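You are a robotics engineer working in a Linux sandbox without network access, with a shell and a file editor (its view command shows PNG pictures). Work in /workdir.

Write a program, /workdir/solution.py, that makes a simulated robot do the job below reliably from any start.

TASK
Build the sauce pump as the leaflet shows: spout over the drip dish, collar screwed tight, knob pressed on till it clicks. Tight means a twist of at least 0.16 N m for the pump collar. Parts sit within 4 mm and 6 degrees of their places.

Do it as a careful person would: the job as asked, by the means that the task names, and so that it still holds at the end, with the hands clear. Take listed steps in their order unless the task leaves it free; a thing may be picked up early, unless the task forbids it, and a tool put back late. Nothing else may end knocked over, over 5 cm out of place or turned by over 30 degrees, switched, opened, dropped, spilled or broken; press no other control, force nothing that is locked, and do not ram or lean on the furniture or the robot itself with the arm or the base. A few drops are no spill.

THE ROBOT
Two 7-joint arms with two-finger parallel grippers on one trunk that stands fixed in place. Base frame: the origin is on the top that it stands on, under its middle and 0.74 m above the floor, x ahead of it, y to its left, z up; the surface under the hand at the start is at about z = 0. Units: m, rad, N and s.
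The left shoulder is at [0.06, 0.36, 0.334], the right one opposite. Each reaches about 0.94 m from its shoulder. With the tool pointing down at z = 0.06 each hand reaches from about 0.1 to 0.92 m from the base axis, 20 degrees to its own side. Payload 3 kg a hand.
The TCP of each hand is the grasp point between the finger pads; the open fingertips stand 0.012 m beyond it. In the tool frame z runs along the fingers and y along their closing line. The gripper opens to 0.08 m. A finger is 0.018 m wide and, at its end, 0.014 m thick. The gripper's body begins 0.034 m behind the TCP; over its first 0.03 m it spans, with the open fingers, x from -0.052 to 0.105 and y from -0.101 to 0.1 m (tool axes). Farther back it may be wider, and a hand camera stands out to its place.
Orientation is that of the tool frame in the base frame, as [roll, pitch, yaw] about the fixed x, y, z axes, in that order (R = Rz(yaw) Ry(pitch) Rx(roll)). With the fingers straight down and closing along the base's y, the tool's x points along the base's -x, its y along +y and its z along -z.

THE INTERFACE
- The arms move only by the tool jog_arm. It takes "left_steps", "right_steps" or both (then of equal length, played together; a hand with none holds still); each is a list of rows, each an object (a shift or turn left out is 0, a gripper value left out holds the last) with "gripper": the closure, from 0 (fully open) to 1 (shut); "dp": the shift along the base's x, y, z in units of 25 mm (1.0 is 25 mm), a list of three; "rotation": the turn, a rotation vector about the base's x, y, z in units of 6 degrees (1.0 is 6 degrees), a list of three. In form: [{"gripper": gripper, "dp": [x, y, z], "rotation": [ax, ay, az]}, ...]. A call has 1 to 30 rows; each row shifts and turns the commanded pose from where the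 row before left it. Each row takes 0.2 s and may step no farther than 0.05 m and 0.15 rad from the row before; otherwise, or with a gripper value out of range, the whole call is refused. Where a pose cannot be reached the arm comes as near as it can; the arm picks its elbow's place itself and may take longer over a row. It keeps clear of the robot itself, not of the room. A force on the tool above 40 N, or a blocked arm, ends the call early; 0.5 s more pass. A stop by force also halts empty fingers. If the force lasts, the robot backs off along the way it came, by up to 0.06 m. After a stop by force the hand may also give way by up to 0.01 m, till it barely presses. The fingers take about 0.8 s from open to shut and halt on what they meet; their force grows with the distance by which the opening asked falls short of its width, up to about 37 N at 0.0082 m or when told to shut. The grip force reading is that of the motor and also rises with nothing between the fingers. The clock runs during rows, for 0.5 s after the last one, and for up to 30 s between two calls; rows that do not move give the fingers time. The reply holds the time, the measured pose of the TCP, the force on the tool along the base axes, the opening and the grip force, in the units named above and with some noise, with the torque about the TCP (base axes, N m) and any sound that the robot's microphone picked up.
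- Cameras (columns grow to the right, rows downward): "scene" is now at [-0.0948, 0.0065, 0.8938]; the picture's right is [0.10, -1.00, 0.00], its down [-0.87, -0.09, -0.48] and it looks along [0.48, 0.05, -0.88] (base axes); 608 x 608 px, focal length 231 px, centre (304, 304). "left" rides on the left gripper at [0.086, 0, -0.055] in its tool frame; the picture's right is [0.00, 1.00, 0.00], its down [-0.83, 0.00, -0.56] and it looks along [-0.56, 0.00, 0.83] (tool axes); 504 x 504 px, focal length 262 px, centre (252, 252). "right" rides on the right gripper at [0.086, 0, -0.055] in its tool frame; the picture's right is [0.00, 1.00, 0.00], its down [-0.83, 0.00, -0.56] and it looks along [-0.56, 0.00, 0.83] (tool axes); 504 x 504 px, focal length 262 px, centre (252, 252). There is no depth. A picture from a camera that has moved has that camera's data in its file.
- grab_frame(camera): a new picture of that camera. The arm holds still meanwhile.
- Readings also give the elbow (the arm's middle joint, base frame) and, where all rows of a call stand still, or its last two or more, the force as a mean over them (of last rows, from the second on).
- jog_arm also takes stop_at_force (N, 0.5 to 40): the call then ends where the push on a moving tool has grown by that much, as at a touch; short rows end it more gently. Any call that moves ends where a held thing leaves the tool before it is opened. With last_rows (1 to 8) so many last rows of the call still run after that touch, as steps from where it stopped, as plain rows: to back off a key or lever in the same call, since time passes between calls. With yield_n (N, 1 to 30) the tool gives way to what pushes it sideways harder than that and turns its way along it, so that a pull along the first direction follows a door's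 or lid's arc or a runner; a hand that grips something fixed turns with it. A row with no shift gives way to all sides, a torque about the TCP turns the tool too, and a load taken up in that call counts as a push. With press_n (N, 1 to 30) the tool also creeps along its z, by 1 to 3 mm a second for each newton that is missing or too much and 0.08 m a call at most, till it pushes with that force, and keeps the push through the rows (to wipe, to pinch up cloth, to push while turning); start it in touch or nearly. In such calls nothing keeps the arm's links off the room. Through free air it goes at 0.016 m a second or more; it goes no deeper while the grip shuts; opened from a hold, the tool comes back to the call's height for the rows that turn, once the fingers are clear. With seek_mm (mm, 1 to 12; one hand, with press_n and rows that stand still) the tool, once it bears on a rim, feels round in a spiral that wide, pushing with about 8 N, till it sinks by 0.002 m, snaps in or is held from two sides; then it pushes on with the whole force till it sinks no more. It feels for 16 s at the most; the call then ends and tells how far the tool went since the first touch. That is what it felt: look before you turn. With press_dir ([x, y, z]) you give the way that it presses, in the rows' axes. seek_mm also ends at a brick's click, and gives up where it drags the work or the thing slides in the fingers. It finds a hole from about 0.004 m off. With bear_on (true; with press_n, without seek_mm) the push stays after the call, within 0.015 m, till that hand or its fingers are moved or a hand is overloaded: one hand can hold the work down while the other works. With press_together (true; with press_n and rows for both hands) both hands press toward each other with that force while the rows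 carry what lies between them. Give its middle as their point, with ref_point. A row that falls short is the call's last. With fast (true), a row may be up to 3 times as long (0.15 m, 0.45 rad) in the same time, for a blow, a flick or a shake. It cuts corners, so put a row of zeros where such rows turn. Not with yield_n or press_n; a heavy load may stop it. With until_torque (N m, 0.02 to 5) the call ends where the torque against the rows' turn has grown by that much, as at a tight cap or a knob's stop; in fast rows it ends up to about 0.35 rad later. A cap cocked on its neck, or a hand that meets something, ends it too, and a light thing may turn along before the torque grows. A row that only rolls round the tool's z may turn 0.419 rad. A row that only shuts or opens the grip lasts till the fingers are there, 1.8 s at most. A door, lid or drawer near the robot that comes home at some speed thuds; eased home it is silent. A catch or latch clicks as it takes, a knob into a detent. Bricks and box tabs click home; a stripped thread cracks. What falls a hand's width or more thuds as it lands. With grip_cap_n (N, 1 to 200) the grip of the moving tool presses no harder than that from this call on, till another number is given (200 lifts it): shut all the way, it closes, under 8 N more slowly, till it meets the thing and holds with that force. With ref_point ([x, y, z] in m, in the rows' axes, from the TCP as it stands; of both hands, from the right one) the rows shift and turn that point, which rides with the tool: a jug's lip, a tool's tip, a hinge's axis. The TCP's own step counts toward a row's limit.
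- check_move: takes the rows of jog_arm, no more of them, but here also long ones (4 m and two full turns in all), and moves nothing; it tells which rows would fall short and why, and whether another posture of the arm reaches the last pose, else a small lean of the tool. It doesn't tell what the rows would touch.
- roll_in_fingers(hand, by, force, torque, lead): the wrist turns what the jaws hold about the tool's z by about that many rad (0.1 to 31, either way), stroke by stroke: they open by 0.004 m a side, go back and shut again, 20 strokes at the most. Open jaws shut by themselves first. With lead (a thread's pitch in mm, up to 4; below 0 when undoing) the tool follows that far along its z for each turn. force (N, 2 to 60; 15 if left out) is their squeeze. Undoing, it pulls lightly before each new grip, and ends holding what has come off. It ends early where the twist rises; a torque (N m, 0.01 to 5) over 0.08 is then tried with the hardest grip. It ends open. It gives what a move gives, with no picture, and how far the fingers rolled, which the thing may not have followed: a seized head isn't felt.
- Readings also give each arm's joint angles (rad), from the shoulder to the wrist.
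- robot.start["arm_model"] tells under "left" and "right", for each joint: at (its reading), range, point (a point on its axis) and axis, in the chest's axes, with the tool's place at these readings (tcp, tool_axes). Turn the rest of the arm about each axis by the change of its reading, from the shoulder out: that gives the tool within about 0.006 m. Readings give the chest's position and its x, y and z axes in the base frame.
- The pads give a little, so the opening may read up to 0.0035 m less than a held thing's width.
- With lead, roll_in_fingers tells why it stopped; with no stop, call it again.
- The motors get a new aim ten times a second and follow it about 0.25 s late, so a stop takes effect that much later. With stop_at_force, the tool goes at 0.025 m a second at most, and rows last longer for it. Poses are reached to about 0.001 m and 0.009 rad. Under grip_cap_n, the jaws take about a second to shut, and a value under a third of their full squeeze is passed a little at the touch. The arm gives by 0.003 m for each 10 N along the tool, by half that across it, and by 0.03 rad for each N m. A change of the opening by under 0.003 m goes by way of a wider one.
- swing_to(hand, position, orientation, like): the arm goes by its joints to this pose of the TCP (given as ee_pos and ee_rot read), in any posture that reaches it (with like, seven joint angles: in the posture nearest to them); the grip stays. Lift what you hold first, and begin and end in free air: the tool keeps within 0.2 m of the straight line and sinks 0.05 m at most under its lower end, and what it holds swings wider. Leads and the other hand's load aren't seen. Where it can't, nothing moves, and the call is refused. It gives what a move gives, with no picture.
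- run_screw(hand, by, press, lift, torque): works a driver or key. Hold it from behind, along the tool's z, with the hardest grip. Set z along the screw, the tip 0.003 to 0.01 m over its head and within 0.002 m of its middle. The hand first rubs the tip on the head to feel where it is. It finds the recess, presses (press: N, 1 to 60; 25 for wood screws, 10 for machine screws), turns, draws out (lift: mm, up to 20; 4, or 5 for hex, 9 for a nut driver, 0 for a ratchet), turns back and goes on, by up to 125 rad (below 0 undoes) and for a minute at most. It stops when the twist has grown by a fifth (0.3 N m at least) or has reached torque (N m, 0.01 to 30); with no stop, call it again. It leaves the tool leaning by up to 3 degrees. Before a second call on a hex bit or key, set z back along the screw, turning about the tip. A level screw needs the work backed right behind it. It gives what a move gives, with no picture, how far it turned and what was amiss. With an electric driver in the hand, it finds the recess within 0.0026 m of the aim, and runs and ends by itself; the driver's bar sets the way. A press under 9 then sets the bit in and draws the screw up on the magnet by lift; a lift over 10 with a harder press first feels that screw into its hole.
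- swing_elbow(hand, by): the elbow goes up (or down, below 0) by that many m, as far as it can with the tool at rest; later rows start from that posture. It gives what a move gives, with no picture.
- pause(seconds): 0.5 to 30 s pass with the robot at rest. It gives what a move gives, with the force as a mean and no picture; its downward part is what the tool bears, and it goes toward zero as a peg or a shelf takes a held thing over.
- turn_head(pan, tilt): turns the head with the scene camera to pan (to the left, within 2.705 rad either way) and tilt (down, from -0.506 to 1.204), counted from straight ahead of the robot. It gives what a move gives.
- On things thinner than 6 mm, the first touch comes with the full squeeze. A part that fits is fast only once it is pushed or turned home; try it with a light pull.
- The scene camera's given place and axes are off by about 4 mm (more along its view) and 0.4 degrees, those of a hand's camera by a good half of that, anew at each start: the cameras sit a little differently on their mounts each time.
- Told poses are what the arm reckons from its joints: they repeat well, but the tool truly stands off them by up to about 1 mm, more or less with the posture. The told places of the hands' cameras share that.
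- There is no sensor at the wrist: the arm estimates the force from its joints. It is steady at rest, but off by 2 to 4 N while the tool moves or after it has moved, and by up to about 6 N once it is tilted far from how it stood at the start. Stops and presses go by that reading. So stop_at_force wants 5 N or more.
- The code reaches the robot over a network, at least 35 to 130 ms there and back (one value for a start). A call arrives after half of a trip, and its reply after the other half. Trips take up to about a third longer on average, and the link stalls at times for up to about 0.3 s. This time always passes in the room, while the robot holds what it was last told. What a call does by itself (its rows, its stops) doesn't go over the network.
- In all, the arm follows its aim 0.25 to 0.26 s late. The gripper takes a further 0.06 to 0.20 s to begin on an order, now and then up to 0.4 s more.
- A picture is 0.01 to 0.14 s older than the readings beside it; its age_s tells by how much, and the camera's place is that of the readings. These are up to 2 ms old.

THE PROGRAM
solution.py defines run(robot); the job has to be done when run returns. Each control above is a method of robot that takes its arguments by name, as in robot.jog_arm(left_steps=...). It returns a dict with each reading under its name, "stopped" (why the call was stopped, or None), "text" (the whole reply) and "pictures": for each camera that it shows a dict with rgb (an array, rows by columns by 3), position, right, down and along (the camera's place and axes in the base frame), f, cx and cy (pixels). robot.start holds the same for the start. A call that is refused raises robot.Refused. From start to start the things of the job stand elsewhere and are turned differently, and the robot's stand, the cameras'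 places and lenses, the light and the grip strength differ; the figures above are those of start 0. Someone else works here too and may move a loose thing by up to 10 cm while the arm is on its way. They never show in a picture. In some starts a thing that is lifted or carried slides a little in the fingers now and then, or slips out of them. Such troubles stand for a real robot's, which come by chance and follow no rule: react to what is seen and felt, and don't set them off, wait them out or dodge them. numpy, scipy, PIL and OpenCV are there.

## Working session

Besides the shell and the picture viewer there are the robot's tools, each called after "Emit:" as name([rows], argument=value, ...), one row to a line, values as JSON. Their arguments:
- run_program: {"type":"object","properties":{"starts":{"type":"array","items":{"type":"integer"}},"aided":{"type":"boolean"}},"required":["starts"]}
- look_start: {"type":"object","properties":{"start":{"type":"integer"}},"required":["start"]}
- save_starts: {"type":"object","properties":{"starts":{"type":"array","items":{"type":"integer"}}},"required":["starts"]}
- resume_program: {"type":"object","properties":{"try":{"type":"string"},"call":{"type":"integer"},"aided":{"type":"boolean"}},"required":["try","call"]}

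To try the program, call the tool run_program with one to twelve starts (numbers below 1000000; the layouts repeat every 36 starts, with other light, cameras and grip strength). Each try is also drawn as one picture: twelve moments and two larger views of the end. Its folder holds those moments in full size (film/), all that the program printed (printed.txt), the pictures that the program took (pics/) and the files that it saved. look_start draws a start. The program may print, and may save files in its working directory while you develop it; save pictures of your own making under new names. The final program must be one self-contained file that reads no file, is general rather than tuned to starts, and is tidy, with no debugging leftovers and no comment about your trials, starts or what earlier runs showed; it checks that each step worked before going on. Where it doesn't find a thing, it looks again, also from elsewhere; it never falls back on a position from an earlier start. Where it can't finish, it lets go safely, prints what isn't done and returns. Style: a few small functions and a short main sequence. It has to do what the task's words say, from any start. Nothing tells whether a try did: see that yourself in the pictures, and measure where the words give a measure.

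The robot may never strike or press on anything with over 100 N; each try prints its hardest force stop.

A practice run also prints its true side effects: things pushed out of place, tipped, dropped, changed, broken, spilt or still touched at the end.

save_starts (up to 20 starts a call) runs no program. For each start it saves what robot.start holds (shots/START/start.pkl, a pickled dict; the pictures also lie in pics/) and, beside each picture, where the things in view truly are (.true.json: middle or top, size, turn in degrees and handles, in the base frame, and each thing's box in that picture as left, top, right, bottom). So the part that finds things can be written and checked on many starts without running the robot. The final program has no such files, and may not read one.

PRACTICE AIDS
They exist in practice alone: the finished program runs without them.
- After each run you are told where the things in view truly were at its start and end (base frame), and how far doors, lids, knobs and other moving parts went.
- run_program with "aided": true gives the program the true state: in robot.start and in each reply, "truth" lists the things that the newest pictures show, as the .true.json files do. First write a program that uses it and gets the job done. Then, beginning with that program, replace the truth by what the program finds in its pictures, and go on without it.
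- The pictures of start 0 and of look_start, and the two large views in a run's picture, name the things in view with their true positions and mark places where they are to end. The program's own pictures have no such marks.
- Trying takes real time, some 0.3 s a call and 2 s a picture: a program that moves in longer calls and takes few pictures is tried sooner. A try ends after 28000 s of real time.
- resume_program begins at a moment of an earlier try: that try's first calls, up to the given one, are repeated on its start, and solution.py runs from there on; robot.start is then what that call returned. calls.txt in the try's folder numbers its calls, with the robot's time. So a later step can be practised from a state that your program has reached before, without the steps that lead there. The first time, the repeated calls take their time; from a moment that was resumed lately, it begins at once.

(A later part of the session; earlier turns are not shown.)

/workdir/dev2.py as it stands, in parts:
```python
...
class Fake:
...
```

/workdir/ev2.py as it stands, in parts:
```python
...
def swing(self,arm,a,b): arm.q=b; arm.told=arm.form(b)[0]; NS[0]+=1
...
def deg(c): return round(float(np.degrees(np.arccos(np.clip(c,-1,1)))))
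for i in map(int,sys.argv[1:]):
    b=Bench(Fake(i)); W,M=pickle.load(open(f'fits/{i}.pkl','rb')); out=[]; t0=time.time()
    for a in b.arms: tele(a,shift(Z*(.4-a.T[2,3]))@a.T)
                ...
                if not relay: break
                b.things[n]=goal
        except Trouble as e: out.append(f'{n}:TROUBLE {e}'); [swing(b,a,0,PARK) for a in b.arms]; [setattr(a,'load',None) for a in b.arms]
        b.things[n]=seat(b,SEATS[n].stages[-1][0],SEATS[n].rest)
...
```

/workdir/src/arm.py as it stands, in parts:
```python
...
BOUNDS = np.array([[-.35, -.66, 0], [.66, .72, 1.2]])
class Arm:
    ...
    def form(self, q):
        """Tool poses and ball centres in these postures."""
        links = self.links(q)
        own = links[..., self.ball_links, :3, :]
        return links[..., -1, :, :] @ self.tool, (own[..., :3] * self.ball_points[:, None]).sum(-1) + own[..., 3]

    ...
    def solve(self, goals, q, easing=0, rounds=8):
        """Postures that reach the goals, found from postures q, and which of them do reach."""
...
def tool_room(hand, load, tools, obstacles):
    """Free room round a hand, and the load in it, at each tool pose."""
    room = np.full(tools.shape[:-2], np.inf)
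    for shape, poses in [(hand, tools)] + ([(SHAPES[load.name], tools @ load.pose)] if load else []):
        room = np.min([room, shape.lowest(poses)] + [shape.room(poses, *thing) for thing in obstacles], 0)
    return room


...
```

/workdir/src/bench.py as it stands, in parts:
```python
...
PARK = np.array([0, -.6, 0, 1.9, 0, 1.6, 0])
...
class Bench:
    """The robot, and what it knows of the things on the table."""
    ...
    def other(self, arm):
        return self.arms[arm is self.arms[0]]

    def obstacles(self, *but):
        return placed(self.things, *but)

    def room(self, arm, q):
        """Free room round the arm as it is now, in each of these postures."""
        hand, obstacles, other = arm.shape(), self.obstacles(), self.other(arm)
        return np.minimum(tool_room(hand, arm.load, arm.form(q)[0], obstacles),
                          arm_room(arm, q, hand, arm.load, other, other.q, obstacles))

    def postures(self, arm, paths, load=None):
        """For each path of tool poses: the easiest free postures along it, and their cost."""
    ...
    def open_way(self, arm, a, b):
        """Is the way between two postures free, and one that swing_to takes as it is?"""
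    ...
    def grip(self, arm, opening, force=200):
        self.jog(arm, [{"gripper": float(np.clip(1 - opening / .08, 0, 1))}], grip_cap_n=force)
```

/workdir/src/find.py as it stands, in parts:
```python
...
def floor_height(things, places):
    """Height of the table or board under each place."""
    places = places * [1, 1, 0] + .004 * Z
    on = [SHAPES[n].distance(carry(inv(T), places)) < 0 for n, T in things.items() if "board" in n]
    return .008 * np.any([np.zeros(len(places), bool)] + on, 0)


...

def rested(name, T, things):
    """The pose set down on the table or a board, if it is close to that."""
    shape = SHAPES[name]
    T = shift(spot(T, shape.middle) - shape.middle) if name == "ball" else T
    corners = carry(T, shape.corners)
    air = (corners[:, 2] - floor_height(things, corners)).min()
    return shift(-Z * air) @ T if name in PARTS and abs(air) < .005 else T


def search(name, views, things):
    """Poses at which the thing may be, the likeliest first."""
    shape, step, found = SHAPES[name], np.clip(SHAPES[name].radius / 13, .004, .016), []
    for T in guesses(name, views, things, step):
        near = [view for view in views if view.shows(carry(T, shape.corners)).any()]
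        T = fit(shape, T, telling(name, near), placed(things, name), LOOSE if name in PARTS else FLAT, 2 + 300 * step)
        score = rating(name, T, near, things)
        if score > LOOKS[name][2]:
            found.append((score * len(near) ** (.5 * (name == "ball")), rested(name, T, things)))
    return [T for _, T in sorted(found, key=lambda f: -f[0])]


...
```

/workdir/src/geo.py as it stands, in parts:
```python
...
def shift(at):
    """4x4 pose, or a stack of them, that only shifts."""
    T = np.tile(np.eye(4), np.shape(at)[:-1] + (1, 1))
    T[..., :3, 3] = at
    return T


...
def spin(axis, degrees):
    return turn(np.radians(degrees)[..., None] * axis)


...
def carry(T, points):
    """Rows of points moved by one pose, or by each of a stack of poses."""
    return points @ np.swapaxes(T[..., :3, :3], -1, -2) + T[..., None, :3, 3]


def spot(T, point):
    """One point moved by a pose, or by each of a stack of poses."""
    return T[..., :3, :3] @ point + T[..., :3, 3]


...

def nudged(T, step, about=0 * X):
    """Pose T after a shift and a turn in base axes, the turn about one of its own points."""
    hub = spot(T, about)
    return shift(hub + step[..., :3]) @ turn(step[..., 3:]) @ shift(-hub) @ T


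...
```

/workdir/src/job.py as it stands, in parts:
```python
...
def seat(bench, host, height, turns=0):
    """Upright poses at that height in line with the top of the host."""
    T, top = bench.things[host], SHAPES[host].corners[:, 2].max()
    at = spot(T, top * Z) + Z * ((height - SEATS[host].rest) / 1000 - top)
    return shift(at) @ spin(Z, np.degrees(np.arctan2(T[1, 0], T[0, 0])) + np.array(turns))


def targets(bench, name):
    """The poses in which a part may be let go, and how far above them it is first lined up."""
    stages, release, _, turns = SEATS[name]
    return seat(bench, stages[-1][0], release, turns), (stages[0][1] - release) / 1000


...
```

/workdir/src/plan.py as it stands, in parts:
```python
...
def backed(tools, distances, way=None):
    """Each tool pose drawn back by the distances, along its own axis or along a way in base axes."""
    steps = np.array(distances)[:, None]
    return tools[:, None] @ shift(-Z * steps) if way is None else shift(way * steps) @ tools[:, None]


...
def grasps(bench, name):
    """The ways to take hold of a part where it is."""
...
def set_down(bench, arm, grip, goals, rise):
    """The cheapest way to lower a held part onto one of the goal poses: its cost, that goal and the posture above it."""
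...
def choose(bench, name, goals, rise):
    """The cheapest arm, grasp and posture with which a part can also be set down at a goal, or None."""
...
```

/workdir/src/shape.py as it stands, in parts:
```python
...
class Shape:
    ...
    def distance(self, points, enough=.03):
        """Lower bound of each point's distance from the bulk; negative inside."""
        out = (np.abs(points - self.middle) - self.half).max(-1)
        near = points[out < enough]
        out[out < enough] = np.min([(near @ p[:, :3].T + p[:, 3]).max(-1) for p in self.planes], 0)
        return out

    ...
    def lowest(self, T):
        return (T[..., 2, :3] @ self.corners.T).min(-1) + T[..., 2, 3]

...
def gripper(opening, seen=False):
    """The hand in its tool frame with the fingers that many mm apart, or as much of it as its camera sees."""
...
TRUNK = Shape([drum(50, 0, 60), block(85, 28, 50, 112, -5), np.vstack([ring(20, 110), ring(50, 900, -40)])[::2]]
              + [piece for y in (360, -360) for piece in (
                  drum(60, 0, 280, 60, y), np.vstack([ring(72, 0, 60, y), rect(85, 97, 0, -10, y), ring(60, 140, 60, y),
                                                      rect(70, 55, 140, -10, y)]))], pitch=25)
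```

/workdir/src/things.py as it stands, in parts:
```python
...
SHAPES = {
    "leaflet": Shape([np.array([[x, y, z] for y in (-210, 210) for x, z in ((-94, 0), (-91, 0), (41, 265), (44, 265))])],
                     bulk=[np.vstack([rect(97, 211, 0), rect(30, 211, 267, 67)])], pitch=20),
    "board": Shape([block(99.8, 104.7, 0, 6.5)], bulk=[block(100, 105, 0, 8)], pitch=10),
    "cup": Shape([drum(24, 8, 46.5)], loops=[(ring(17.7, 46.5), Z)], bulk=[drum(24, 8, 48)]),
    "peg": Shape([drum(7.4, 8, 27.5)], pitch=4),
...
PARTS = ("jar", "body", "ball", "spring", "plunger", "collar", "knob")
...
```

```bash
cd /workdir && cat > t4.py <<'E'
exec(open('ev2.py').read().split('for i in map')[0])
i=int(sys.argv[1]); n=sys.argv[2]
b=Bench(Fake(i)); W,M=pickle.load(open(f'fits/{i}.pkl','rb')); b.things.update({n:rested(n,T,W) for n,T in W.items()})
for m in PARTS[:PARTS.index(n)]: b.things[m]=seat(b,SEATS[m].stages[-1][0],SEATS[m].rest)
for m,T in b.things.items(): print(m,T[:3,3],T[:3,2],T[:3,0])
goals,rise=targets(b,n); G=sorted(grasps(b,n),key=lambda g:g.cost); print(len(G))
tools=np.array([g.tool for g in G]); paths=np.concatenate([backed(tools,[0,.035,.07]),backed(tools,[.03,.06],Z)],1)
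C=[b.postures(a,paths)[1] for a in b.arms]
for k,g in enumerate(G[:40]):
    T=goals@inv(g.grip.pose); P=np.concatenate([backed(T,[rise,rise/2,0],Z),backed(T,[.035,.07])],1)
    r=tool_room(gripper(min(80,g.grip.width+10)),None,P,b.obstacles(n)).min(1).max(); r2=tool_room(gripper(g.grip.width),g.grip,P[:,0],b.obstacles(n)).max()
    print(round(g.cost,2),g.opening,'pick',g.tool[:3,2].round(2),g.tool[:3,0].round(2),C[0][k].round(1),C[1][k].round(1),'place',T[0,:3,2].round(2),T[0,:3,0].round(2),round(r,4),round(r2,4),[round(set_down(b,a,g.grip,goals,rise)[0],1) for a in b.arms])
E
python3 t4.py 0 body
```

```text
leaflet [0.5887 0.109  0.0005] [ 0.001  -0.0021  1.    ] [ 0.9955  0.0948 -0.0008]
board [ 0.3322 -0.1702  0.0011] [0.0003 0.0017 1.    ] [-1.      0.0009  0.0003]
second board [0.3321 0.2907 0.0008] [-0.0005  0.0004  1.    ] [ 1.     -0.0018  0.0005]
press [ 0.4322 -0.4918  0.0001] [-0.0001 -0.0002  1.    ] [-1.      0.004  -0.0001]
stand [0.306  0.0639 0.0014] [-0.0025 -0.0013  1.    ] [-0.9823  0.1872 -0.0022]
jar [0.3057 0.0638 0.0164] [0. 0. 1.] [-0.9823  0.1872  0.    ]
body [0.2933 0.1481 0.018 ] [-0.57    0.8004  0.1857] [ 0.8133  0.5817 -0.0107]
cup [0.3321 0.2407 0.    ] [0.     0.0001 1.    ] [ 0.991  -0.1338 -0.    ]
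knob [ 0.1637 -0.0985  0.0005] [ 0.0382 -0.0211  0.999 ] [ 0.7036  0.7105 -0.0119]
collar [ 0.3118 -0.296   0.0042] [-0.0163 -0.1763  0.9842] [0.9965 0.0783 0.0305]
plunger [ 0.4554 -0.2736  0.0155] [ 0.9953 -0.0304 -0.0915] [ 0.0295  0.9995 -0.0109]
spring [0.4362 0.0074 0.0005] [-0.002   0.0404  0.9992] [ 0.9999 -0.014   0.0026]
ball [ 0.4427 -0.0707 -0.0001] [0. 0. 1.] [1. 0. 0.]
peg [ 0.2825 -0.1693 -0.0001] [0.     0.0001 1.    ] [ 0.9797 -0.2006 -0.    ]
29
1.24 53 pick [ 0.44 -0.62 -0.65] [ 0.38 -0.53  0.76] inf inf place [-0.1  -0.49 -0.87] [ 0.17  0.85 -0.5 ] 0.0204 0.02 [np.float64(1.4), np.float64(0.8)]
1.28 53 pick [ 0.33 -0.46 -0.83] [ 0.48 -0.67  0.56] inf inf place [-0.14 -0.69 -0.71] [ 0.14  0.69 -0.71] 0.0203 0.02 [np.float64(1.6), np.float64(0.7)]
1.48 53 pick [ 0.19 -0.27 -0.94] [ 0.55 -0.77  0.33] inf inf place [-0.17 -0.85 -0.5 ] [ 0.1   0.49 -0.87] 0.0204 0.02 [np.float64(1.6), np.float64(0.9)]
1.72 53 pick [ 0.55 -0.54 -0.64] [ 0.19 -0.66  0.73] inf inf place [-0.22 -0.45 -0.87] [ 0.39  0.78 -0.5 ] 0.0143 0.02 [np.float64(1.0), np.float64(0.6)]
1.75 53 pick [ 0.48 -0.36 -0.8 ] [ 0.33 -0.78  0.54] inf inf place [-0.31 -0.63 -0.71] [ 0.31  0.63 -0.71] 0.0161 0.02 [np.float64(1.0), np.float64(0.6)]
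1.78 53 pick [ 0.33 -0.46 -0.83] [-0.48  0.67 -0.56] inf inf place [-0.14 -0.69 -0.71] [-0.14 -0.69  0.71] 0.0203 0.02 [np.float64(1.5), np.float64(0.4)]
1.78 53 pick [ 0.04 -0.06 -1.  ] [ 0.58 -0.81  0.07] inf inf place [-0.19 -0.95 -0.26] [ 0.05  0.25 -0.97] 0.0148 0.02 [np.float64(1.6), np.float64(inf)]
1.81 53 pick [ 0.34 -0.7  -0.64] [ 0.56 -0.4   0.73] inf inf place [ 0.03 -0.5  -0.87] [-0.05  0.86 -0.5 ] 0.0143 0.02 [np.float64(2.0), np.float64(1.0)]
1.92 53 pick [ 0.18 -0.57 -0.8 ] [ 0.63 -0.56  0.54] inf inf place [ 0.04 -0.71 -0.71] [-0.04  0.71 -0.71] 0.0169 0.02 [np.float64(inf), np.float64(0.9)]
1.95 53 pick [ 0.38 -0.14 -0.91] [ 0.44 -0.84  0.31] inf inf place [-0.39 -0.78 -0.5 ] [ 0.22  0.45 -0.87] 0.0145 0.02 [np.float64(1.0), np.float64(0.7)]
1.98 53 pick [ 0.19 -0.27 -0.94] [-0.55  0.77 -0.33] inf inf place [-0.17 -0.85 -0.5 ] [-0.1  -0.49  0.87] 0.0204 0.02 [np.float64(1.5), np.float64(0.5)]
2.15 53 pick [ 0.01 -0.4  -0.91] [ 0.65 -0.69  0.31] inf inf place [ 0.05 -0.86 -0.5 ] [-0.03  0.5  -0.87] 0.0145 0.02 [np.float64(inf), np.float64(1.2)]
2.19 53 pick [-0.11  0.15 -0.98] [ 0.57 -0.8  -0.19] inf 0.9 place [-0.2  -0.98 -0.  ] [ 0.  0. -1.] -0.0002 0.02 [inf, inf]
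2.25 53 pick [ 0.48 -0.36 -0.8 ] [-0.33  0.78 -0.54] inf inf place [-0.31 -0.63 -0.71] [-0.31 -0.63  0.71] 0.016 0.02 [np.float64(0.9), np.float64(0.3)]
2.27 53 pick [ 0.25  0.08 -0.96] [ 0.52 -0.85  0.07] inf inf place [-0.43 -0.87 -0.26] [ 0.12  0.23 -0.97] 0.0132 0.02 [np.float64(1.0), np.float64(inf)]
2.32 53 pick [ 0.04 -0.06 -1.  ] [-0.58  0.81 -0.07] inf inf place [-0.19 -0.95 -0.26] [-0.05 -0.25  0.97] 0.0148 0.02 [np.float64(1.5), np.float64(inf)]
2.42 53 pick [ 0.18 -0.57 -0.8 ] [-0.63  0.56 -0.54] inf inf place [ 0.04 -0.71 -0.71] [ 0.04 -0.71  0.71] 0.016 0.02 [np.float64(inf), np.float64(0.4)]
2.45 53 pick [ 0.38 -0.14 -0.91] [-0.44  0.84 -0.31] inf inf place [-0.39 -0.78 -0.5 ] [-0.22 -0.45  0.87] 0.0145 0.02 [np.float64(0.9), np.float64(0.5)]
2.65 53 pick [-0.16 -0.21 -0.96] [ 0.63 -0.77  0.07] inf inf place [ 0.06 -0.96 -0.26] [-0.02  0.26 -0.97] 0.013 0.02 [np.float64(inf), np.float64(inf)]
2.65 53 pick [ 0.01 -0.4  -0.91] [-0.65  0.69 -0.31] inf inf place [ 0.05 -0.86 -0.5 ] [ 0.03 -0.5   0.87] 0.0145 0.02 [np.float64(3.6), np.float64(1.7)]
2.69 53 pick [-0.11  0.15 -0.98] [-0.57  0.8   0.19] inf 1.9 place [-0.2  -0.98 -0.  ] [-0. -0.  1.] 0.0067 0.02 [np.float64(1.5), np.float64(inf)]
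2.77 53 pick [ 0.25  0.08 -0.96] [-0.52  0.85 -0.07] inf inf place [-0.43 -0.87 -0.26] [-0.12 -0.23  0.97] 0.0132 0.02 [np.float64(0.8), np.float64(inf)]
2.9 53 pick [-0.25  0.35 -0.9 ] [ 0.52 -0.73 -0.43] inf 1.3 place [-0.19 -0.95  0.26] [-0.05 -0.25 -0.97] -0.013 0.02 [inf, inf]
3.15 53 pick [-0.16 -0.21 -0.96] [-0.63  0.77 -0.07] inf inf place [ 0.06 -0.96 -0.26] [ 0.02 -0.26  0.97] 0.013 0.02 [np.float64(inf), np.float64(inf)]
3.24 53 pick [-0.31 -0.   -0.95] [ 0.57 -0.8  -0.19] inf 0.9 place [ 0.06 -1.   -0.  ] [ 0.  0. -1.] 0.0023 0.02 [np.float64(inf), np.float64(inf)]
3.28 53 pick [ 0.11  0.3  -0.95] [ 0.57 -0.8  -0.19] inf 1.0 place [-0.44 -0.9  -0.  ] [ 0.  0. -1.] 0.006 0.02 [np.float64(1.0), np.float64(inf)]
3.4 53 pick [-0.25  0.35 -0.9 ] [-0.52  0.73  0.43] inf 1.3 place [-0.19 -0.95  0.26] [0.05 0.25 0.97] -0.0124 0.02 [inf, inf]
3.74 53 pick [-0.31 -0.   -0.95] [-0.57  0.8   0.19] inf inf place [ 0.06 -1.   -0.  ] [-0. -0.  1.] 0.0067 0.02 [np.float64(inf), np.float64(inf)]
3.78 53 pick [ 0.11  0.3  -0.95] [-0.57  0.8   0.19] inf 1.4 place [-0.44 -0.9  -0.  ] [-0. -0.  1.] 0.0056 0.02 [np.float64(0.9), np.float64(inf)]
```

```bash
cd /workdir && python3 - <<'E'
s=open('src/find.py').read()
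a=s.index('def rested'); b=s.index('def search')
s=s[:a]+'''def rested(name, T, things):
    """The pose set down on the table or a board, if it is close to that."""
    shape = SHAPES[name]
    if name not in PARTS or name == "ball":
        T = shift(spot(T, shape.middle)) @ spin(Z, heading(T)) @ shift(-shape.middle)
    corners = carry(T, shape.corners)
    air = (corners[:, 2] - floor_height(things, corners)).min() if name in PARTS else T[2, 3]
    return shift(-Z * air) @ T if abs(air) < .005 else T


'''+s[b:]
open('src/find.py','w').write(s)
s=open('src/geo.py').read()
s=s.replace('''def nudged(''','''def heading(T):
    """Turn of a pose's x axis about the upright, in degrees."""
    return np.degrees(np.arctan2(T[1, 0], T[0, 0]))


def nudged(''')
open('src/geo.py','w').write(s)
s=open('src/job.py').read()
s=s.replace("np.degrees(np.arctan2(T[1, 0], T[0, 0])) + np.array(turns)","heading(T) + np.array(turns)")
open('src/job.py','w').write(s)
s=open('ev2.py').read()
s=s.replace("b.things[n]=goal","b.things[n]=goal; out.append(str(goal[:2,3].round(2)))")
s=s.replace("except Trouble as e: out.append(f'{n}:TROUBLE {e}');","except Trouble as e: out.append(f'{n}:TROUBLE {e} {a.hand} load={bool(a.load)} from {a.q.round(1)} to {(q2 if a.load else q).round(1)} rooms {b.room(a,np.array([a.q,q2 if a.load else q]))}');")
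open('ev2.py','w').write(s)
E
(python3 ev2.py $(seq 0 2 35) > ev_a.txt 2>&1 &) ; timeout 570 python3 ev2.py $(seq 1 2 35) > ev_b.txt 2>&1; cat ev_a.txt ev_b.txt | sort -n | sed 's/views 8 sw 14 0s | //'
```

```text
0 30s ja:l 18>15 c1.0+0.6 s3 | body:RELAY79>0 | bo:r 11>-90 c2.2+1.0 s4 | [ 0.14 -0.22] | bo:l 60>-60 c1.9+1.6 s9 9s | ba:r 0>0 c1.1+0.3 s4 | sp:r 2>0 c0.6+0.3 s4 | pl:r 5>-90 c2.3+0.9 s3 | co:l 5>-15 c0.6+0.6 s5 | knob:TROUBLE no free way for the left arm left load=False from [ 0.5 -0.2  0.3  2.5  0.2  1.1 -2.8] to [ 1.   0.4  0.3  2.2 -0.1  0.9  0.1] rooms [0.0258 0.0223]
1 25s ja:r 30>-30 c0.9+0.4 s4 | bo:r 19>75 c3.7+1.7 s7 | ba:r 0>0 c0.8+0.3 s4 | sp:l 18>-15 c0.7+0.5 s4 | pl:l 15>15 c0.6+0.3 s4 | co:r 0>-15 c0.6+0.4 s4 | kn:l 2>0 c0.6+0.5 s4
2 101s ja:l 16>15 c0.7+0.4 s3 | body:RELAY83>0 | bo:r 17>75 c3.1+0.6 s5 | [ 0.29 -0.4 ] | bo:l 15>-15 c0.8+0.8 s10 | ball:TROUBLE no free way for the right arm right load=False from [ 0.  -0.6  0.   1.9  0.   1.6  0. ] to [ 0.1  0.2  1.   2.8 -0.5  0.3 -1.5] rooms [0.0988 0.0299] | sp:l 16>-15 c0.6+0.5 s3 | pl:l 15>15 c0.6+0.3 s3 | co:l 15>15 c0.7+0.3 s3 | knob:RELAY180>None
3 43s ja:r 30>-30 c0.9+0.6 s3 | body:RELAY84>60 | bo:r 21>63 c3.3+0.6 s4 9s | [0.15 0.25] | bo:r 19>45 c2.1+0.5 s8 13s | ba:l 0>0 c0.8+0.6 s4 | sp:r 13>15 c0.7+0.4 s4 | pl:l 14>15 c0.6+0.4 s4 | co:l 1>0 c0.6+0.6 s4 11s | kn:l 14>15 c0.6+0.3 s3
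4 26s ja:r 30>-30 c0.9+0.4 s4 | bo:l 7>90 c3.3+1.4 s4 | ball:RELAY0>None | sp:l 17>-15 c0.7+0.5 s4 | pl:l 1>0 c0.6+0.5 s2 | co:l 4>15 c0.6+0.3 s3 | kn:l 15>15 c0.7+0.3 s4
5 38s ja:l 45>45 c4.5+0.4 s3 | bo:r 15>15 c0.6+0.5 s5 | ball:RELAY0>None | sp:r 15>15 c0.7+0.3 s3 | pl:l 30>-30 c0.9+0.6 s4 10s | co:l 26>-45 c1.2+0.5 s4 9s | kn:l 14>15 c0.7+0.4 s2
6 27s ja:r 15>-15 c0.7+0.4 s3 | bo:l 53>-30 c1.8+1.4 s4 | ba:l 30>-30 c1.4+0.4 s4 | sp:r 2>0 c0.5+0.3 s4 | pl:l 0>0 c0.5+0.5 s4 | co:l 15>-15 c0.9+0.5 s3 | kn:l 16>-15 c0.7+0.5 s4
7 29s ja:l 15>15 c0.7+0.5 s3 | bo:r 1>0 c0.5+0.3 s4 | ba:l 15>15 c1.0+0.3 s5 | sp:l 11>15 c0.6+0.3 s3 | pl:l 30>-30 c0.9+0.5 s3 | co:l 16>-15 c0.6+0.6 s4 9s | kn:l 14>15 c0.6+0.3 s2
8 24s ja:r 15>15 c0.7+0.4 s4 | bo:r 23>-60 c1.7+0.9 s4 | ba:l 15>15 c1.1+0.2 s6 | sp:r 15>15 c0.7+0.3 s4 | pl:l 30>-30 c0.9+0.3 s5 | co:l 4>15 c0.6+0.3 s4 | kn:r 1>-60 c1.8+0.5 s4
9 49s ja:l 32>30 c1.8+0.3 s3 | bo:r 6>90 c2.8+0.5 s4 | ba:l 15>15 c1.3+0.2 s7 | sp:l 15>-15 c0.6+0.4 s3 | pl:l 15>-15 c0.6+0.4 s2 | co:l 1>0 c0.6+0.3 s3 | knob:RELAY179>None
10 58s jar:TROUBLE no free way for the right arm right load=True from [ 0.9  0.9  0.4  1.2  0.1  1.2 -1.5] to [ 0.6 -0.1  0.5  2.5  0.5  1.2 -2.5] rooms [0.0245 0.025 ] | bo:r 15>15 c0.6+0.7 s3 | ba:l 15>15 c1.0+0.7 s5 12s | sp:l 2>90 c2.6+0.6 s4 | pl:l 15>15 c0.6+0.7 s4 19s | co:l 15>15 c0.7+0.7 s3 17s | kn:r 20>-45 c1.7+0.6 s5
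11 35s ja:l 30>30 c1.4+0.3 s3 | bo:l 15>-90 c3.3+1.0 s4 | ba:r 0>0 c0.8+0.3 s4 | sp:l 16>15 c0.7+0.4 s4 | pl:l 15>15 c0.6+0.4 s3 15s | co:r 1>0 c0.6+0.3 s4 | kn:r 15>15 c0.7+0.3 s4
12 41s ja:r 45>-45 c4.0+0.9 s4 | bo:r 4>-75 c1.8+2.3 s4 | ball:RELAY0>None | sp:l 13>15 c0.6+0.9 s4 11s | pl:r 15>15 c0.6+0.4 s4 | co:l 4>-15 c0.7+1.1 s4 12s | kn:l 13>15 c0.7+0.6 s3
13 19s ja:r 0>0 c0.6+0.5 s3 | bo:l 12>-75 c2.0+1.2 s4 | ba:l 0>0 c0.8+0.3 s4 | sp:l 1>-90 c2.1+0.8 s3 | pl:l 0>0 c0.5+0.3 s4 | co:l 2>-15 c0.6+0.4 s2 | kn:l 16>15 c0.7+0.3 s4
14 20s ja:l 45>-45 c1.7+0.5 s3 | bo:l 17>-75 c2.5+1.1 s4 | ba:r 0>0 c0.8+0.3 s4 | sp:l 15>15 c0.7+0.6 s4 | pl:l 7>90 c2.9+0.4 s3 | co:r 1>0 c0.6+0.3 s5 | kn:l 11>15 c0.6+0.5 s4
15 26s ja:l 32>-30 c1.1+0.5 s3 | bo:r 17>-75 c2.6+1.1 s4 | ba:l 30>-30 c1.4+0.4 s4 | sp:r 13>15 c0.7+0.3 s4 | pl:r 15>15 c0.6+0.3 s3 | co:r 16>0 c0.7+0.4 s4 | kn:l 31>-30 c0.9+0.5 s5
16 30s ja:l 26>30 c1.6+0.3 s3 | body:RELAY80>0 | body:TROUBLE no free way for the right arm right load=True from [ 0.9  0.8  0.4  1.5  0.1  0.9 -0.9] to [ 0.4  0.3  0.4  2.6 -0.5  1.8 -3.2] rooms [0.0119 0.0308] | ba:r 0>0 c0.8+0.3 s4 | sp:l 12>15 c0.6+0.4 s5 | pl:l 15>15 c0.6+0.3 s2 | co:l 15>15 c0.6+0.4 s4 10s | kn:r 1>-60 c1.4+0.5 s5
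17 35s ja:r 15>-15 c0.7+0.4 s3 | body:RELAY81>None | ba:l 15>15 c1.0+0.5 s4 | sp:l 15>15 c0.7+0.5 s2 | pl:r 15>15 c0.6+0.3 s4 11s | co:l 16>15 c0.7+0.5 s5 | kn:r 60>60 c2.8+0.3 s4
18 20s ja:r 15>15 c0.7+0.4 s5 | bo:r 0>0 c0.5+0.4 s3 | ba:r 15>15 c1.0+0.4 s3 | sp:l 13>15 c0.6+0.4 s5 | pl:r 9>-75 c2.0+0.6 s4 | co:l 8>-15 c0.8+0.5 s5 | kn:l 1>0 c0.6+0.5 s2
19 36s ja:r 30>-30 c0.9+0.4 s5 | bo:l 7>-90 c2.3+1.2 s6 | ba:l 15>15 c1.0+0.5 s4 | sp:l 14>15 c0.6+0.5 s2 | pl:l 15>15 c0.6+0.5 s2 | co:l 44>45 c2.0+0.2 s4 11s | kn:r 3>0 c0.6+0.3 s5
20 29s ja:r 15>-15 c0.7+0.5 s4 | bo:r 1>0 c0.6+0.6 s3 | ba:r 15>15 c1.1+0.4 s4 | sp:r 15>-90 c3.1+1.0 s5 | pl:l 30>-30 c0.9+0.7 s5 8s | co:r 14>15 c0.6+0.4 s4 | kn:l 14>15 c0.7+0.5 s5
21 18s ja:r 12>-15 c0.8+0.5 s4 | bo:l 5>-75 c1.9+1.4 s4 | ba:l 30>30 c1.8+0.2 s4 | sp:r 32>-60 c1.7+0.5 s4 | pl:l 0>0 c0.5+0.3 s5 | co:l 0>0 c0.6+0.4 s3 | kn:r 15>15 c0.6+0.3 s5
22 32s jar:TROUBLE no free way for the right arm right load=True from [1.  0.8 0.3 1.5 0.9 0.6 1.5] to [0.4 0.4 0.4 1.9 0.5 1.4 0.7] rooms [0.013 0.025] | bo:r 16>-15 c0.7+0.4 s3 | ba:r 15>15 c1.0+0.3 s4 | sp:l 31>-30 c0.9+0.5 s5 | pl:l 15>15 c0.6+0.4 s4 | co:r 15>0 c0.8+0.3 s4 | knob:TROUBLE no free way for the left arm left load=False from [ 0.  -0.6  0.   1.9  0.   1.6  0. ] to [ 0.6  0.6  0.8  2.2 -0.1  1.  -2.4] rooms [0.0986 0.0097]
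23 21s ja:r 0>0 c0.6+0.4 s3 | bo:r 13>75 c2.4+1.0 s5 | ba:l 15>15 c1.8+0.3 s5 | sp:r 46>-45 c1.6+0.4 s5 | pl:l 14>15 c0.6+0.3 s4 | co:l 15>15 c0.7+0.3 s3 | kn:l 2>0 c0.6+0.4 s2
24 25s ja:r 15>-15 c0.7+0.5 s5 | bo:r 16>15 c0.6+0.4 s3 | ba:l 15>-15 c1.0+0.5 s5 | sp:l 18>-15 c0.6+0.5 s2 | plunger:RELAY98>None | co:r 1>0 c0.6+0.5 s4 | knob:TROUBLE no free way for the left arm left load=False from [ 0.  -0.6  0.   1.9  0.   1.6  0. ] to [ 1.   0.4  0.3  2.1 -0.1  0.8  0.2] rooms [0.0986 0.0105]
25 32s ja:r 15>-15 c0.8+0.6 s7 | bo:r 1>0 c0.5+0.6 s3 | ba:r 15>15 c1.0+0.4 s4 | sp:r 14>15 c0.7+0.5 s3 | pl:r 15>15 c0.6+0.4 s3 | co:r 16>15 c0.7+0.5 s4 9s | kn:l 15>15 c0.7+0.6 s4
26 37s ja:l 35>-30 c1.1+0.8 s3 | bo:r 1>0 c0.6+0.6 s4 | ball:RELAY0>None | sp:l 8>15 c0.6+0.7 s4 | pl:l 16>15 c0.7+0.6 s3 9s | co:l 16>15 c0.9+0.7 s4 | kn:l 15>15 c0.9+0.5 s4
27 25s ja:r 15>-15 c0.7+0.4 s3 | bo:l 7>-90 c2.2+1.7 s6 | ba:r 0>0 c0.9+0.3 s4 | sp:l 2>0 c0.5+0.4 s5 | pl:l 0>0 c0.5+0.4 s2 | co:l 13>-30 c0.8+0.4 s3 | kn:l 2>0 c0.6+0.4 s4
28 25s ja:r 15>15 c0.7+0.9 s3 | bo:l 17>-75 c2.6+0.9 s4 | ba:l 15>-15 c1.6+0.5 s5 | spring:RELAY88>60 | sp:r 17>-45 c2.8+0.7 s5 | [0.36 0.37] | sp:r 15>-75 c1.7+0.6 s8 | pl:l 15>15 c0.6+0.4 s4 | co:l 16>15 c0.6+0.5 s3 | kn:l 17>-15 c0.6+0.5 s3
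29 37s ja:r 45>-45 c1.7+0.5 s3 | body:RELAY87>None | ball:RELAY0>None | sp:l 31>-30 c0.9+0.8 s6 9s | pl:l 30>-30 c0.9+0.8 s3 | co:l 30>-30 c1.3+0.8 s3 | kn:l 16>15 c0.7+0.7 s2
30 20s jar:RELAY86>None | bo:l 42>-45 c1.4+1.8 s4 | ball:RELAY0>None | sp:l 46>-60 c1.9+0.6 s4 | pl:l 16>90 c4.6+0.5 s5 | co:r 5>-15 c0.6+0.4 s5 | kn:l 3>0 c0.5+0.5 s5
31 25s ja:l 30>30 c1.4+1.0 s3 | bo:r 11>-90 c2.2+1.3 s5 | ba:r 15>15 c1.0+0.4 s4 | sp:r 3>0 c0.5+0.4 s3 | pl:r 0>0 c0.5+0.4 s3 | co:l 24>-30 c1.1+0.9 s5 | kn:r 1>0 c0.6+0.5 s4
33 28s ja:r 1>0 c0.6+0.5 s3 | bo:r 7>-90 c2.2+3.3 s3 | ba:l 15>15 c1.0+0.3 s5 | sp:l 9>15 c0.6+0.3 s3 | pl:l 30>-30 c0.9+0.4 s3 12s | co:l 1>0 c0.6+0.4 s2 | kn:l 16>-15 c0.7+0.4 s3
35 35s ja:r 15>-15 c0.7+0.8 s2 | body:RELAY87>0 | body:TROUBLE no free way for the right arm right load=False from [ 0.5 -0.2  0.5  2.6  0.4  0.8 -2.4] to [ 0.6  0.5  0.7  2.3 -0.5  0.5 -3.1] rooms [0.0343 0.0107] | ba:l 15>15 c1.0+0.5 s2 | sp:l 29>-30 c0.9+0.6 s4 | pl:l 15>15 c0.6+0.5 s4 | collar:TROUBLE no free way for the left arm left load=True from [ 1.   0.5  0.6  2.2  1.1  0.1 -1.8] to [ 0.6 -0.1  0.5  2.3  0.2  1.4 -2.9] rooms [0.0016 0.0225] | kn:l 15>-15 c0.7+0.6 s5
```

```bash
cd /workdir && cat ev_a.txt | tail -2 | cut -c1-400; cat > diag.py <<'E'
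exec(open('ev2.py').read().split('for i in map')[0])
def world(i,n):
    b=Bench(Fake(i)); W,M=pickle.load(open(f'fits/{i}.pkl','rb')); b.things.update({m:rested(m,T,W) for m,T in W.items()})
    for m in PARTS[:PARTS.index(n)]: b.things[m]=seat(b,SEATS[m].stages[-1][0],SEATS[m].rest)
    for a in b.arms: swing(b,a,0,PARK)
    return b
def why(b,arm,q,hand=None,load=None,k=3):
    hand=hand or arm.shape(); load=load or arm.load; other=b.other(arm); q=q[None]
    tools,c=arm.form(q); ot,oc=other.form(other.q); R={}
    def put(n,v): v=np.ravel(v); R[f'{n}[{v.argmin()}]']=v.min()
    put('ball-bounds',np.minimum(c-BOUNDS[0],BOUNDS[1]-c).min(-1)-arm.radii)
    for n,T in b.things.items(): put('ball-'+n,SHAPES[n].distance(carry(inv(T),c),.12)-arm.radii)
    put('ball-ohand',other.shape().distance(carry(inv(ot),c),.12)-arm.radii)
    put('ball-trunk',TRUNK.distance(c[...,5:,:],.12)-arm.radii[5:]-.005)
    put('ball-oball',(norm(c[...,None,:]-oc,axis=-1)-other.radii).min(-1)-arm.radii-.015)
    put('ball-self',(norm(c[...,-6:,None,:]-c[...,None,:3,:],axis=-1)-arm.radii[:3]).min(-1)-.06)
    near=np.concatenate([c[...,:7,:],np.broadcast_to(oc,c.shape)],-2)
    for w,sh,P in [('hand',hand,tools)]+([('load',SHAPES[load.name],tools@load.pose)] if load else []):
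        co=carry(P,sh.corners)[...,:2]; put(w+'-bounds',np.minimum(co-BOUNDS[0,:2],BOUNDS[1,:2]-co).min(-1).min())
        put(w+'-balls',sh.distance(carry(inv(P),near),.12)-np.r_[arm.radii[:7],other.radii+.015])
        put(w+'-ohand',sh.room(P,other.shape(),ot)-.02); put(w+'-trunk',sh.room(P,TRUNK,np.eye(4))); put(w+'-floor',sh.lowest(P))
        for n,T in b.things.items(): put(w+'-'+n,sh.room(P,SHAPES[n],T))
    return ' '.join(f'{n} {v*1000:.0f}' for n,v in sorted(R.items(),key=lambda x:x[1])[:k])
E
cat > t5.py <<'E'
exec(open('diag.py').read())
for i,n,h,q0,q1 in [(0,'knob',0,[0.5,-0.2,0.3,2.5,0.2,1.1,-2.8],None),(2,'ball',1,PARK,None),(24,'knob',0,PARK,None),(22,'knob',0,PARK,None)]:
    b=world(i,n); a,g,q=choose(b,n,*targets(b,n)); a.opening=g.opening/1000; print(i,n,a.hand,b.things[n][:3,3],q,g.tool[:3,2],g.tool[:3,0])
    print('  goal',why(b,a,q))
    for z in (.03,.05,.12,.22,.35):
        r,ok=a.solve((shift(Z*z)@a.form(q)[0])[None],q[None],rounds=12); print('  up',z,ok,r[0].round(1),why(b,a,r[0]),b.open_way(a,q,r[0]))
    print('  park',why(b,a,PARK),a.form(PARK)[0][:3,3])
E
python3 t5.py
```

```text
32 23s views 8 sw 14 0s | ja:l 21>15 c1.0+0.9 s3 | bo:r 15>15 c0.6+0.5 s6 | ba:r 0>0 c0.8+0.6 s4 | sp:l 28>-60 c2.3+0.5 s5 | pl:r 35>-60 c2.2+0.5 s5 | co:l 15>-15 c0.7+0.8 s4 | kn:l 16>15 c0.7+0.5 s2
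34 25s views 8 sw 14 0s | ja:r 1>0 c0.6+0.4 s4 | bo:l 5>-90 c2.2+1.8 s7 | ba:l 15>15 c1.0+0.3 s4 | sp:l 15>15 c0.7+0.3 s3 | pl:r 0>0 c0.5+0.3 s4 | co:l 14>-15 c0.7+0.5 s4 | kn:l 29>-15 c0.9+0.4 s3
0 knob left [ 0.1637 -0.0985  0.0005] [ 0.9914  0.4047  0.3339  2.2039 -0.1217  0.8505  0.1187] [-0.1084  0.269  -0.957 ] [-0.2569  0.9224  0.2884]
  goal hand-balls[8] 22 hand-trunk[0] 30 hand-peg[0] 30
  up 0.03 [ True] [ 1.   0.3  0.4  2.2 -0.1  0.9  0.1] hand-balls[8] -6 hand-trunk[0] 30 hand-jar[0] 34 True
  up 0.05 [ True] [ 1.   0.3  0.4  2.2 -0.1  1.   0.1] hand-balls[8] -18 hand-trunk[0] 30 hand-jar[0] 34 True
  up 0.12 [ True] [ 0.9  0.2  0.4  2.2 -0.   1.1  0.1] hand-balls[8] -20 hand-jar[0] 34 hand-body[0] 34 True
  up 0.22 [ True] [0.9 0.  0.5 2.1 0.  1.4 0. ] hand-balls[8] -23 ball-trunk[5] 27 hand-ohand[0] 27 False
  up 0.35 [ True] [ 0.9 -0.   0.4  1.8  0.   1.7  0. ] ball-trunk[5] 22 hand-balls[9] 46 ball-oball[15] 49 False
  park ball-trunk[8] 99 ball-body[0] 108 hand-trunk[0] 112 [0.4326 0.3601 0.6437]
2 ball right [ 0.1917 -0.0124 -0.0001] [ 0.1229  0.1654  0.9693  2.7871 -0.4889  0.293  -1.5278] [-0.  0. -1.] [ 0.9984 -0.0569 -0.    ]
  goal hand-jar[0] 30 hand-body[0] 30 hand-stand[0] 30
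  up 0.03 [ True] [-0.1 -0.1  1.3  2.8  0.3  0.4 -2.1] ball-trunk[8] 16 hand-body[0] 30 hand-stand[0] 30 True
  up 0.05 [ True] [ 0.1 -0.3  1.2  2.8  0.5  0.5 -2.2] ball-trunk[8] 6 hand-body[0] 30 hand-trunk[0] 30 True
  up 0.12 [ True] [ 0.3 -0.5  1.   2.8  0.6  0.8 -2.3] ball-trunk[6] -4 hand-body[0] 30 hand-trunk[0] 42 False
  up 0.22 [ True] [ 0.4 -0.7  0.8  2.6  0.5  1.1 -2.3] ball-trunk[6] 1 hand-trunk[0] 51 hand-body[0] 87 False
  up 0.35 [ True] [ 0.4 -0.8  0.6  2.4  0.4  1.5 -2.3] ball-trunk[6] 6 hand-trunk[0] 53 hand-ohand[0] 106 False
  park ball-trunk[7] 99 hand-trunk[0] 112 ball-bounds[0] 165 [ 0.4327 -0.3601  0.6436]
24 knob left [ 0.1625 -0.1386  0.0004] [ 1.045   0.4448  0.3084  2.1344 -0.1364  0.8128  0.2073] [-0.0824  0.2106 -0.9741] [-0.3173  0.921   0.226 ]
  goal hand-balls[8] 10 ball-oball[15] 16 hand-trunk[0] 29
  up 0.03 [ True] [ 1.   0.4  0.3  2.1 -0.1  0.9  0.2] hand-balls[8] -19 ball-oball[15] 17 hand-trunk[0] 29 True
  up 0.05 [ True] [ 1.   0.3  0.3  2.1 -0.1  0.9  0.2] hand-balls[8] -30 ball-oball[14] 19 hand-trunk[0] 29 True
  up 0.12 [ True] [ 1.   0.2  0.4  2.1 -0.   1.1  0.2] hand-balls[8] -38 ball-oball[14] 30 hand-trunk[0] 30 False
  up 0.22 [ True] [0.9 0.1 0.4 2.  0.  1.3 0.1] hand-balls[8] -22 ball-trunk[5] 27 hand-trunk[0] 30 False
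  up 0.35 [ True] [0.9 0.  0.4 1.7 0.  1.6 0.1] ball-trunk[5] 22 hand-balls[8] 26 hand-ohand[0] 27 False
  park ball-trunk[7] 99 hand-trunk[0] 111 ball-body[0] 136 [0.4325 0.36   0.6435]
22 knob left [ 0.0466 -0.0791  0.0003] [ 0.6067  0.613   0.8217  2.1871 -0.1388  0.977  -2.4147] [-0.3691  0.3673 -0.8537] [ 0.5863 -0.6207 -0.5205]
  goal ball-oball[15] 10 hand-balls[8] 13 hand-trunk[0] 30
  up 0.03 [ True] [ 0.6  0.5  0.9  2.2 -0.1  1.  -2.4] ball-oball[15] 3 hand-balls[8] 8 hand-trunk[0] 30 True
  up 0.05 [ True] [ 0.5  0.5  0.9  2.2 -0.1  1.1 -2.4] hand-balls[8] -10 ball-oball[15] 2 hand-trunk[0] 30 True
  up 0.12 [ True] [ 0.4  0.3  1.   2.2  0.1  1.2 -2.5] hand-balls[8] -36 ball-oball[14] 8 hand-trunk[0] 30 False
  up 0.22 [ True] [ 0.2  0.1  1.2  2.1  0.2  1.5 -2.6] hand-balls[8] -37 ball-trunk[5] 13 hand-trunk[0] 30 False
  up 0.35 [ True] [-0.2 -0.3  1.5  1.8  0.5  1.9 -2.7] ball-trunk[5] -12 hand-trunk[0] 30 hand-balls[7] 34 False
  park ball-trunk[8] 99 hand-trunk[0] 112 ball-body[0] 112 [0.4325 0.3601 0.6438]
```

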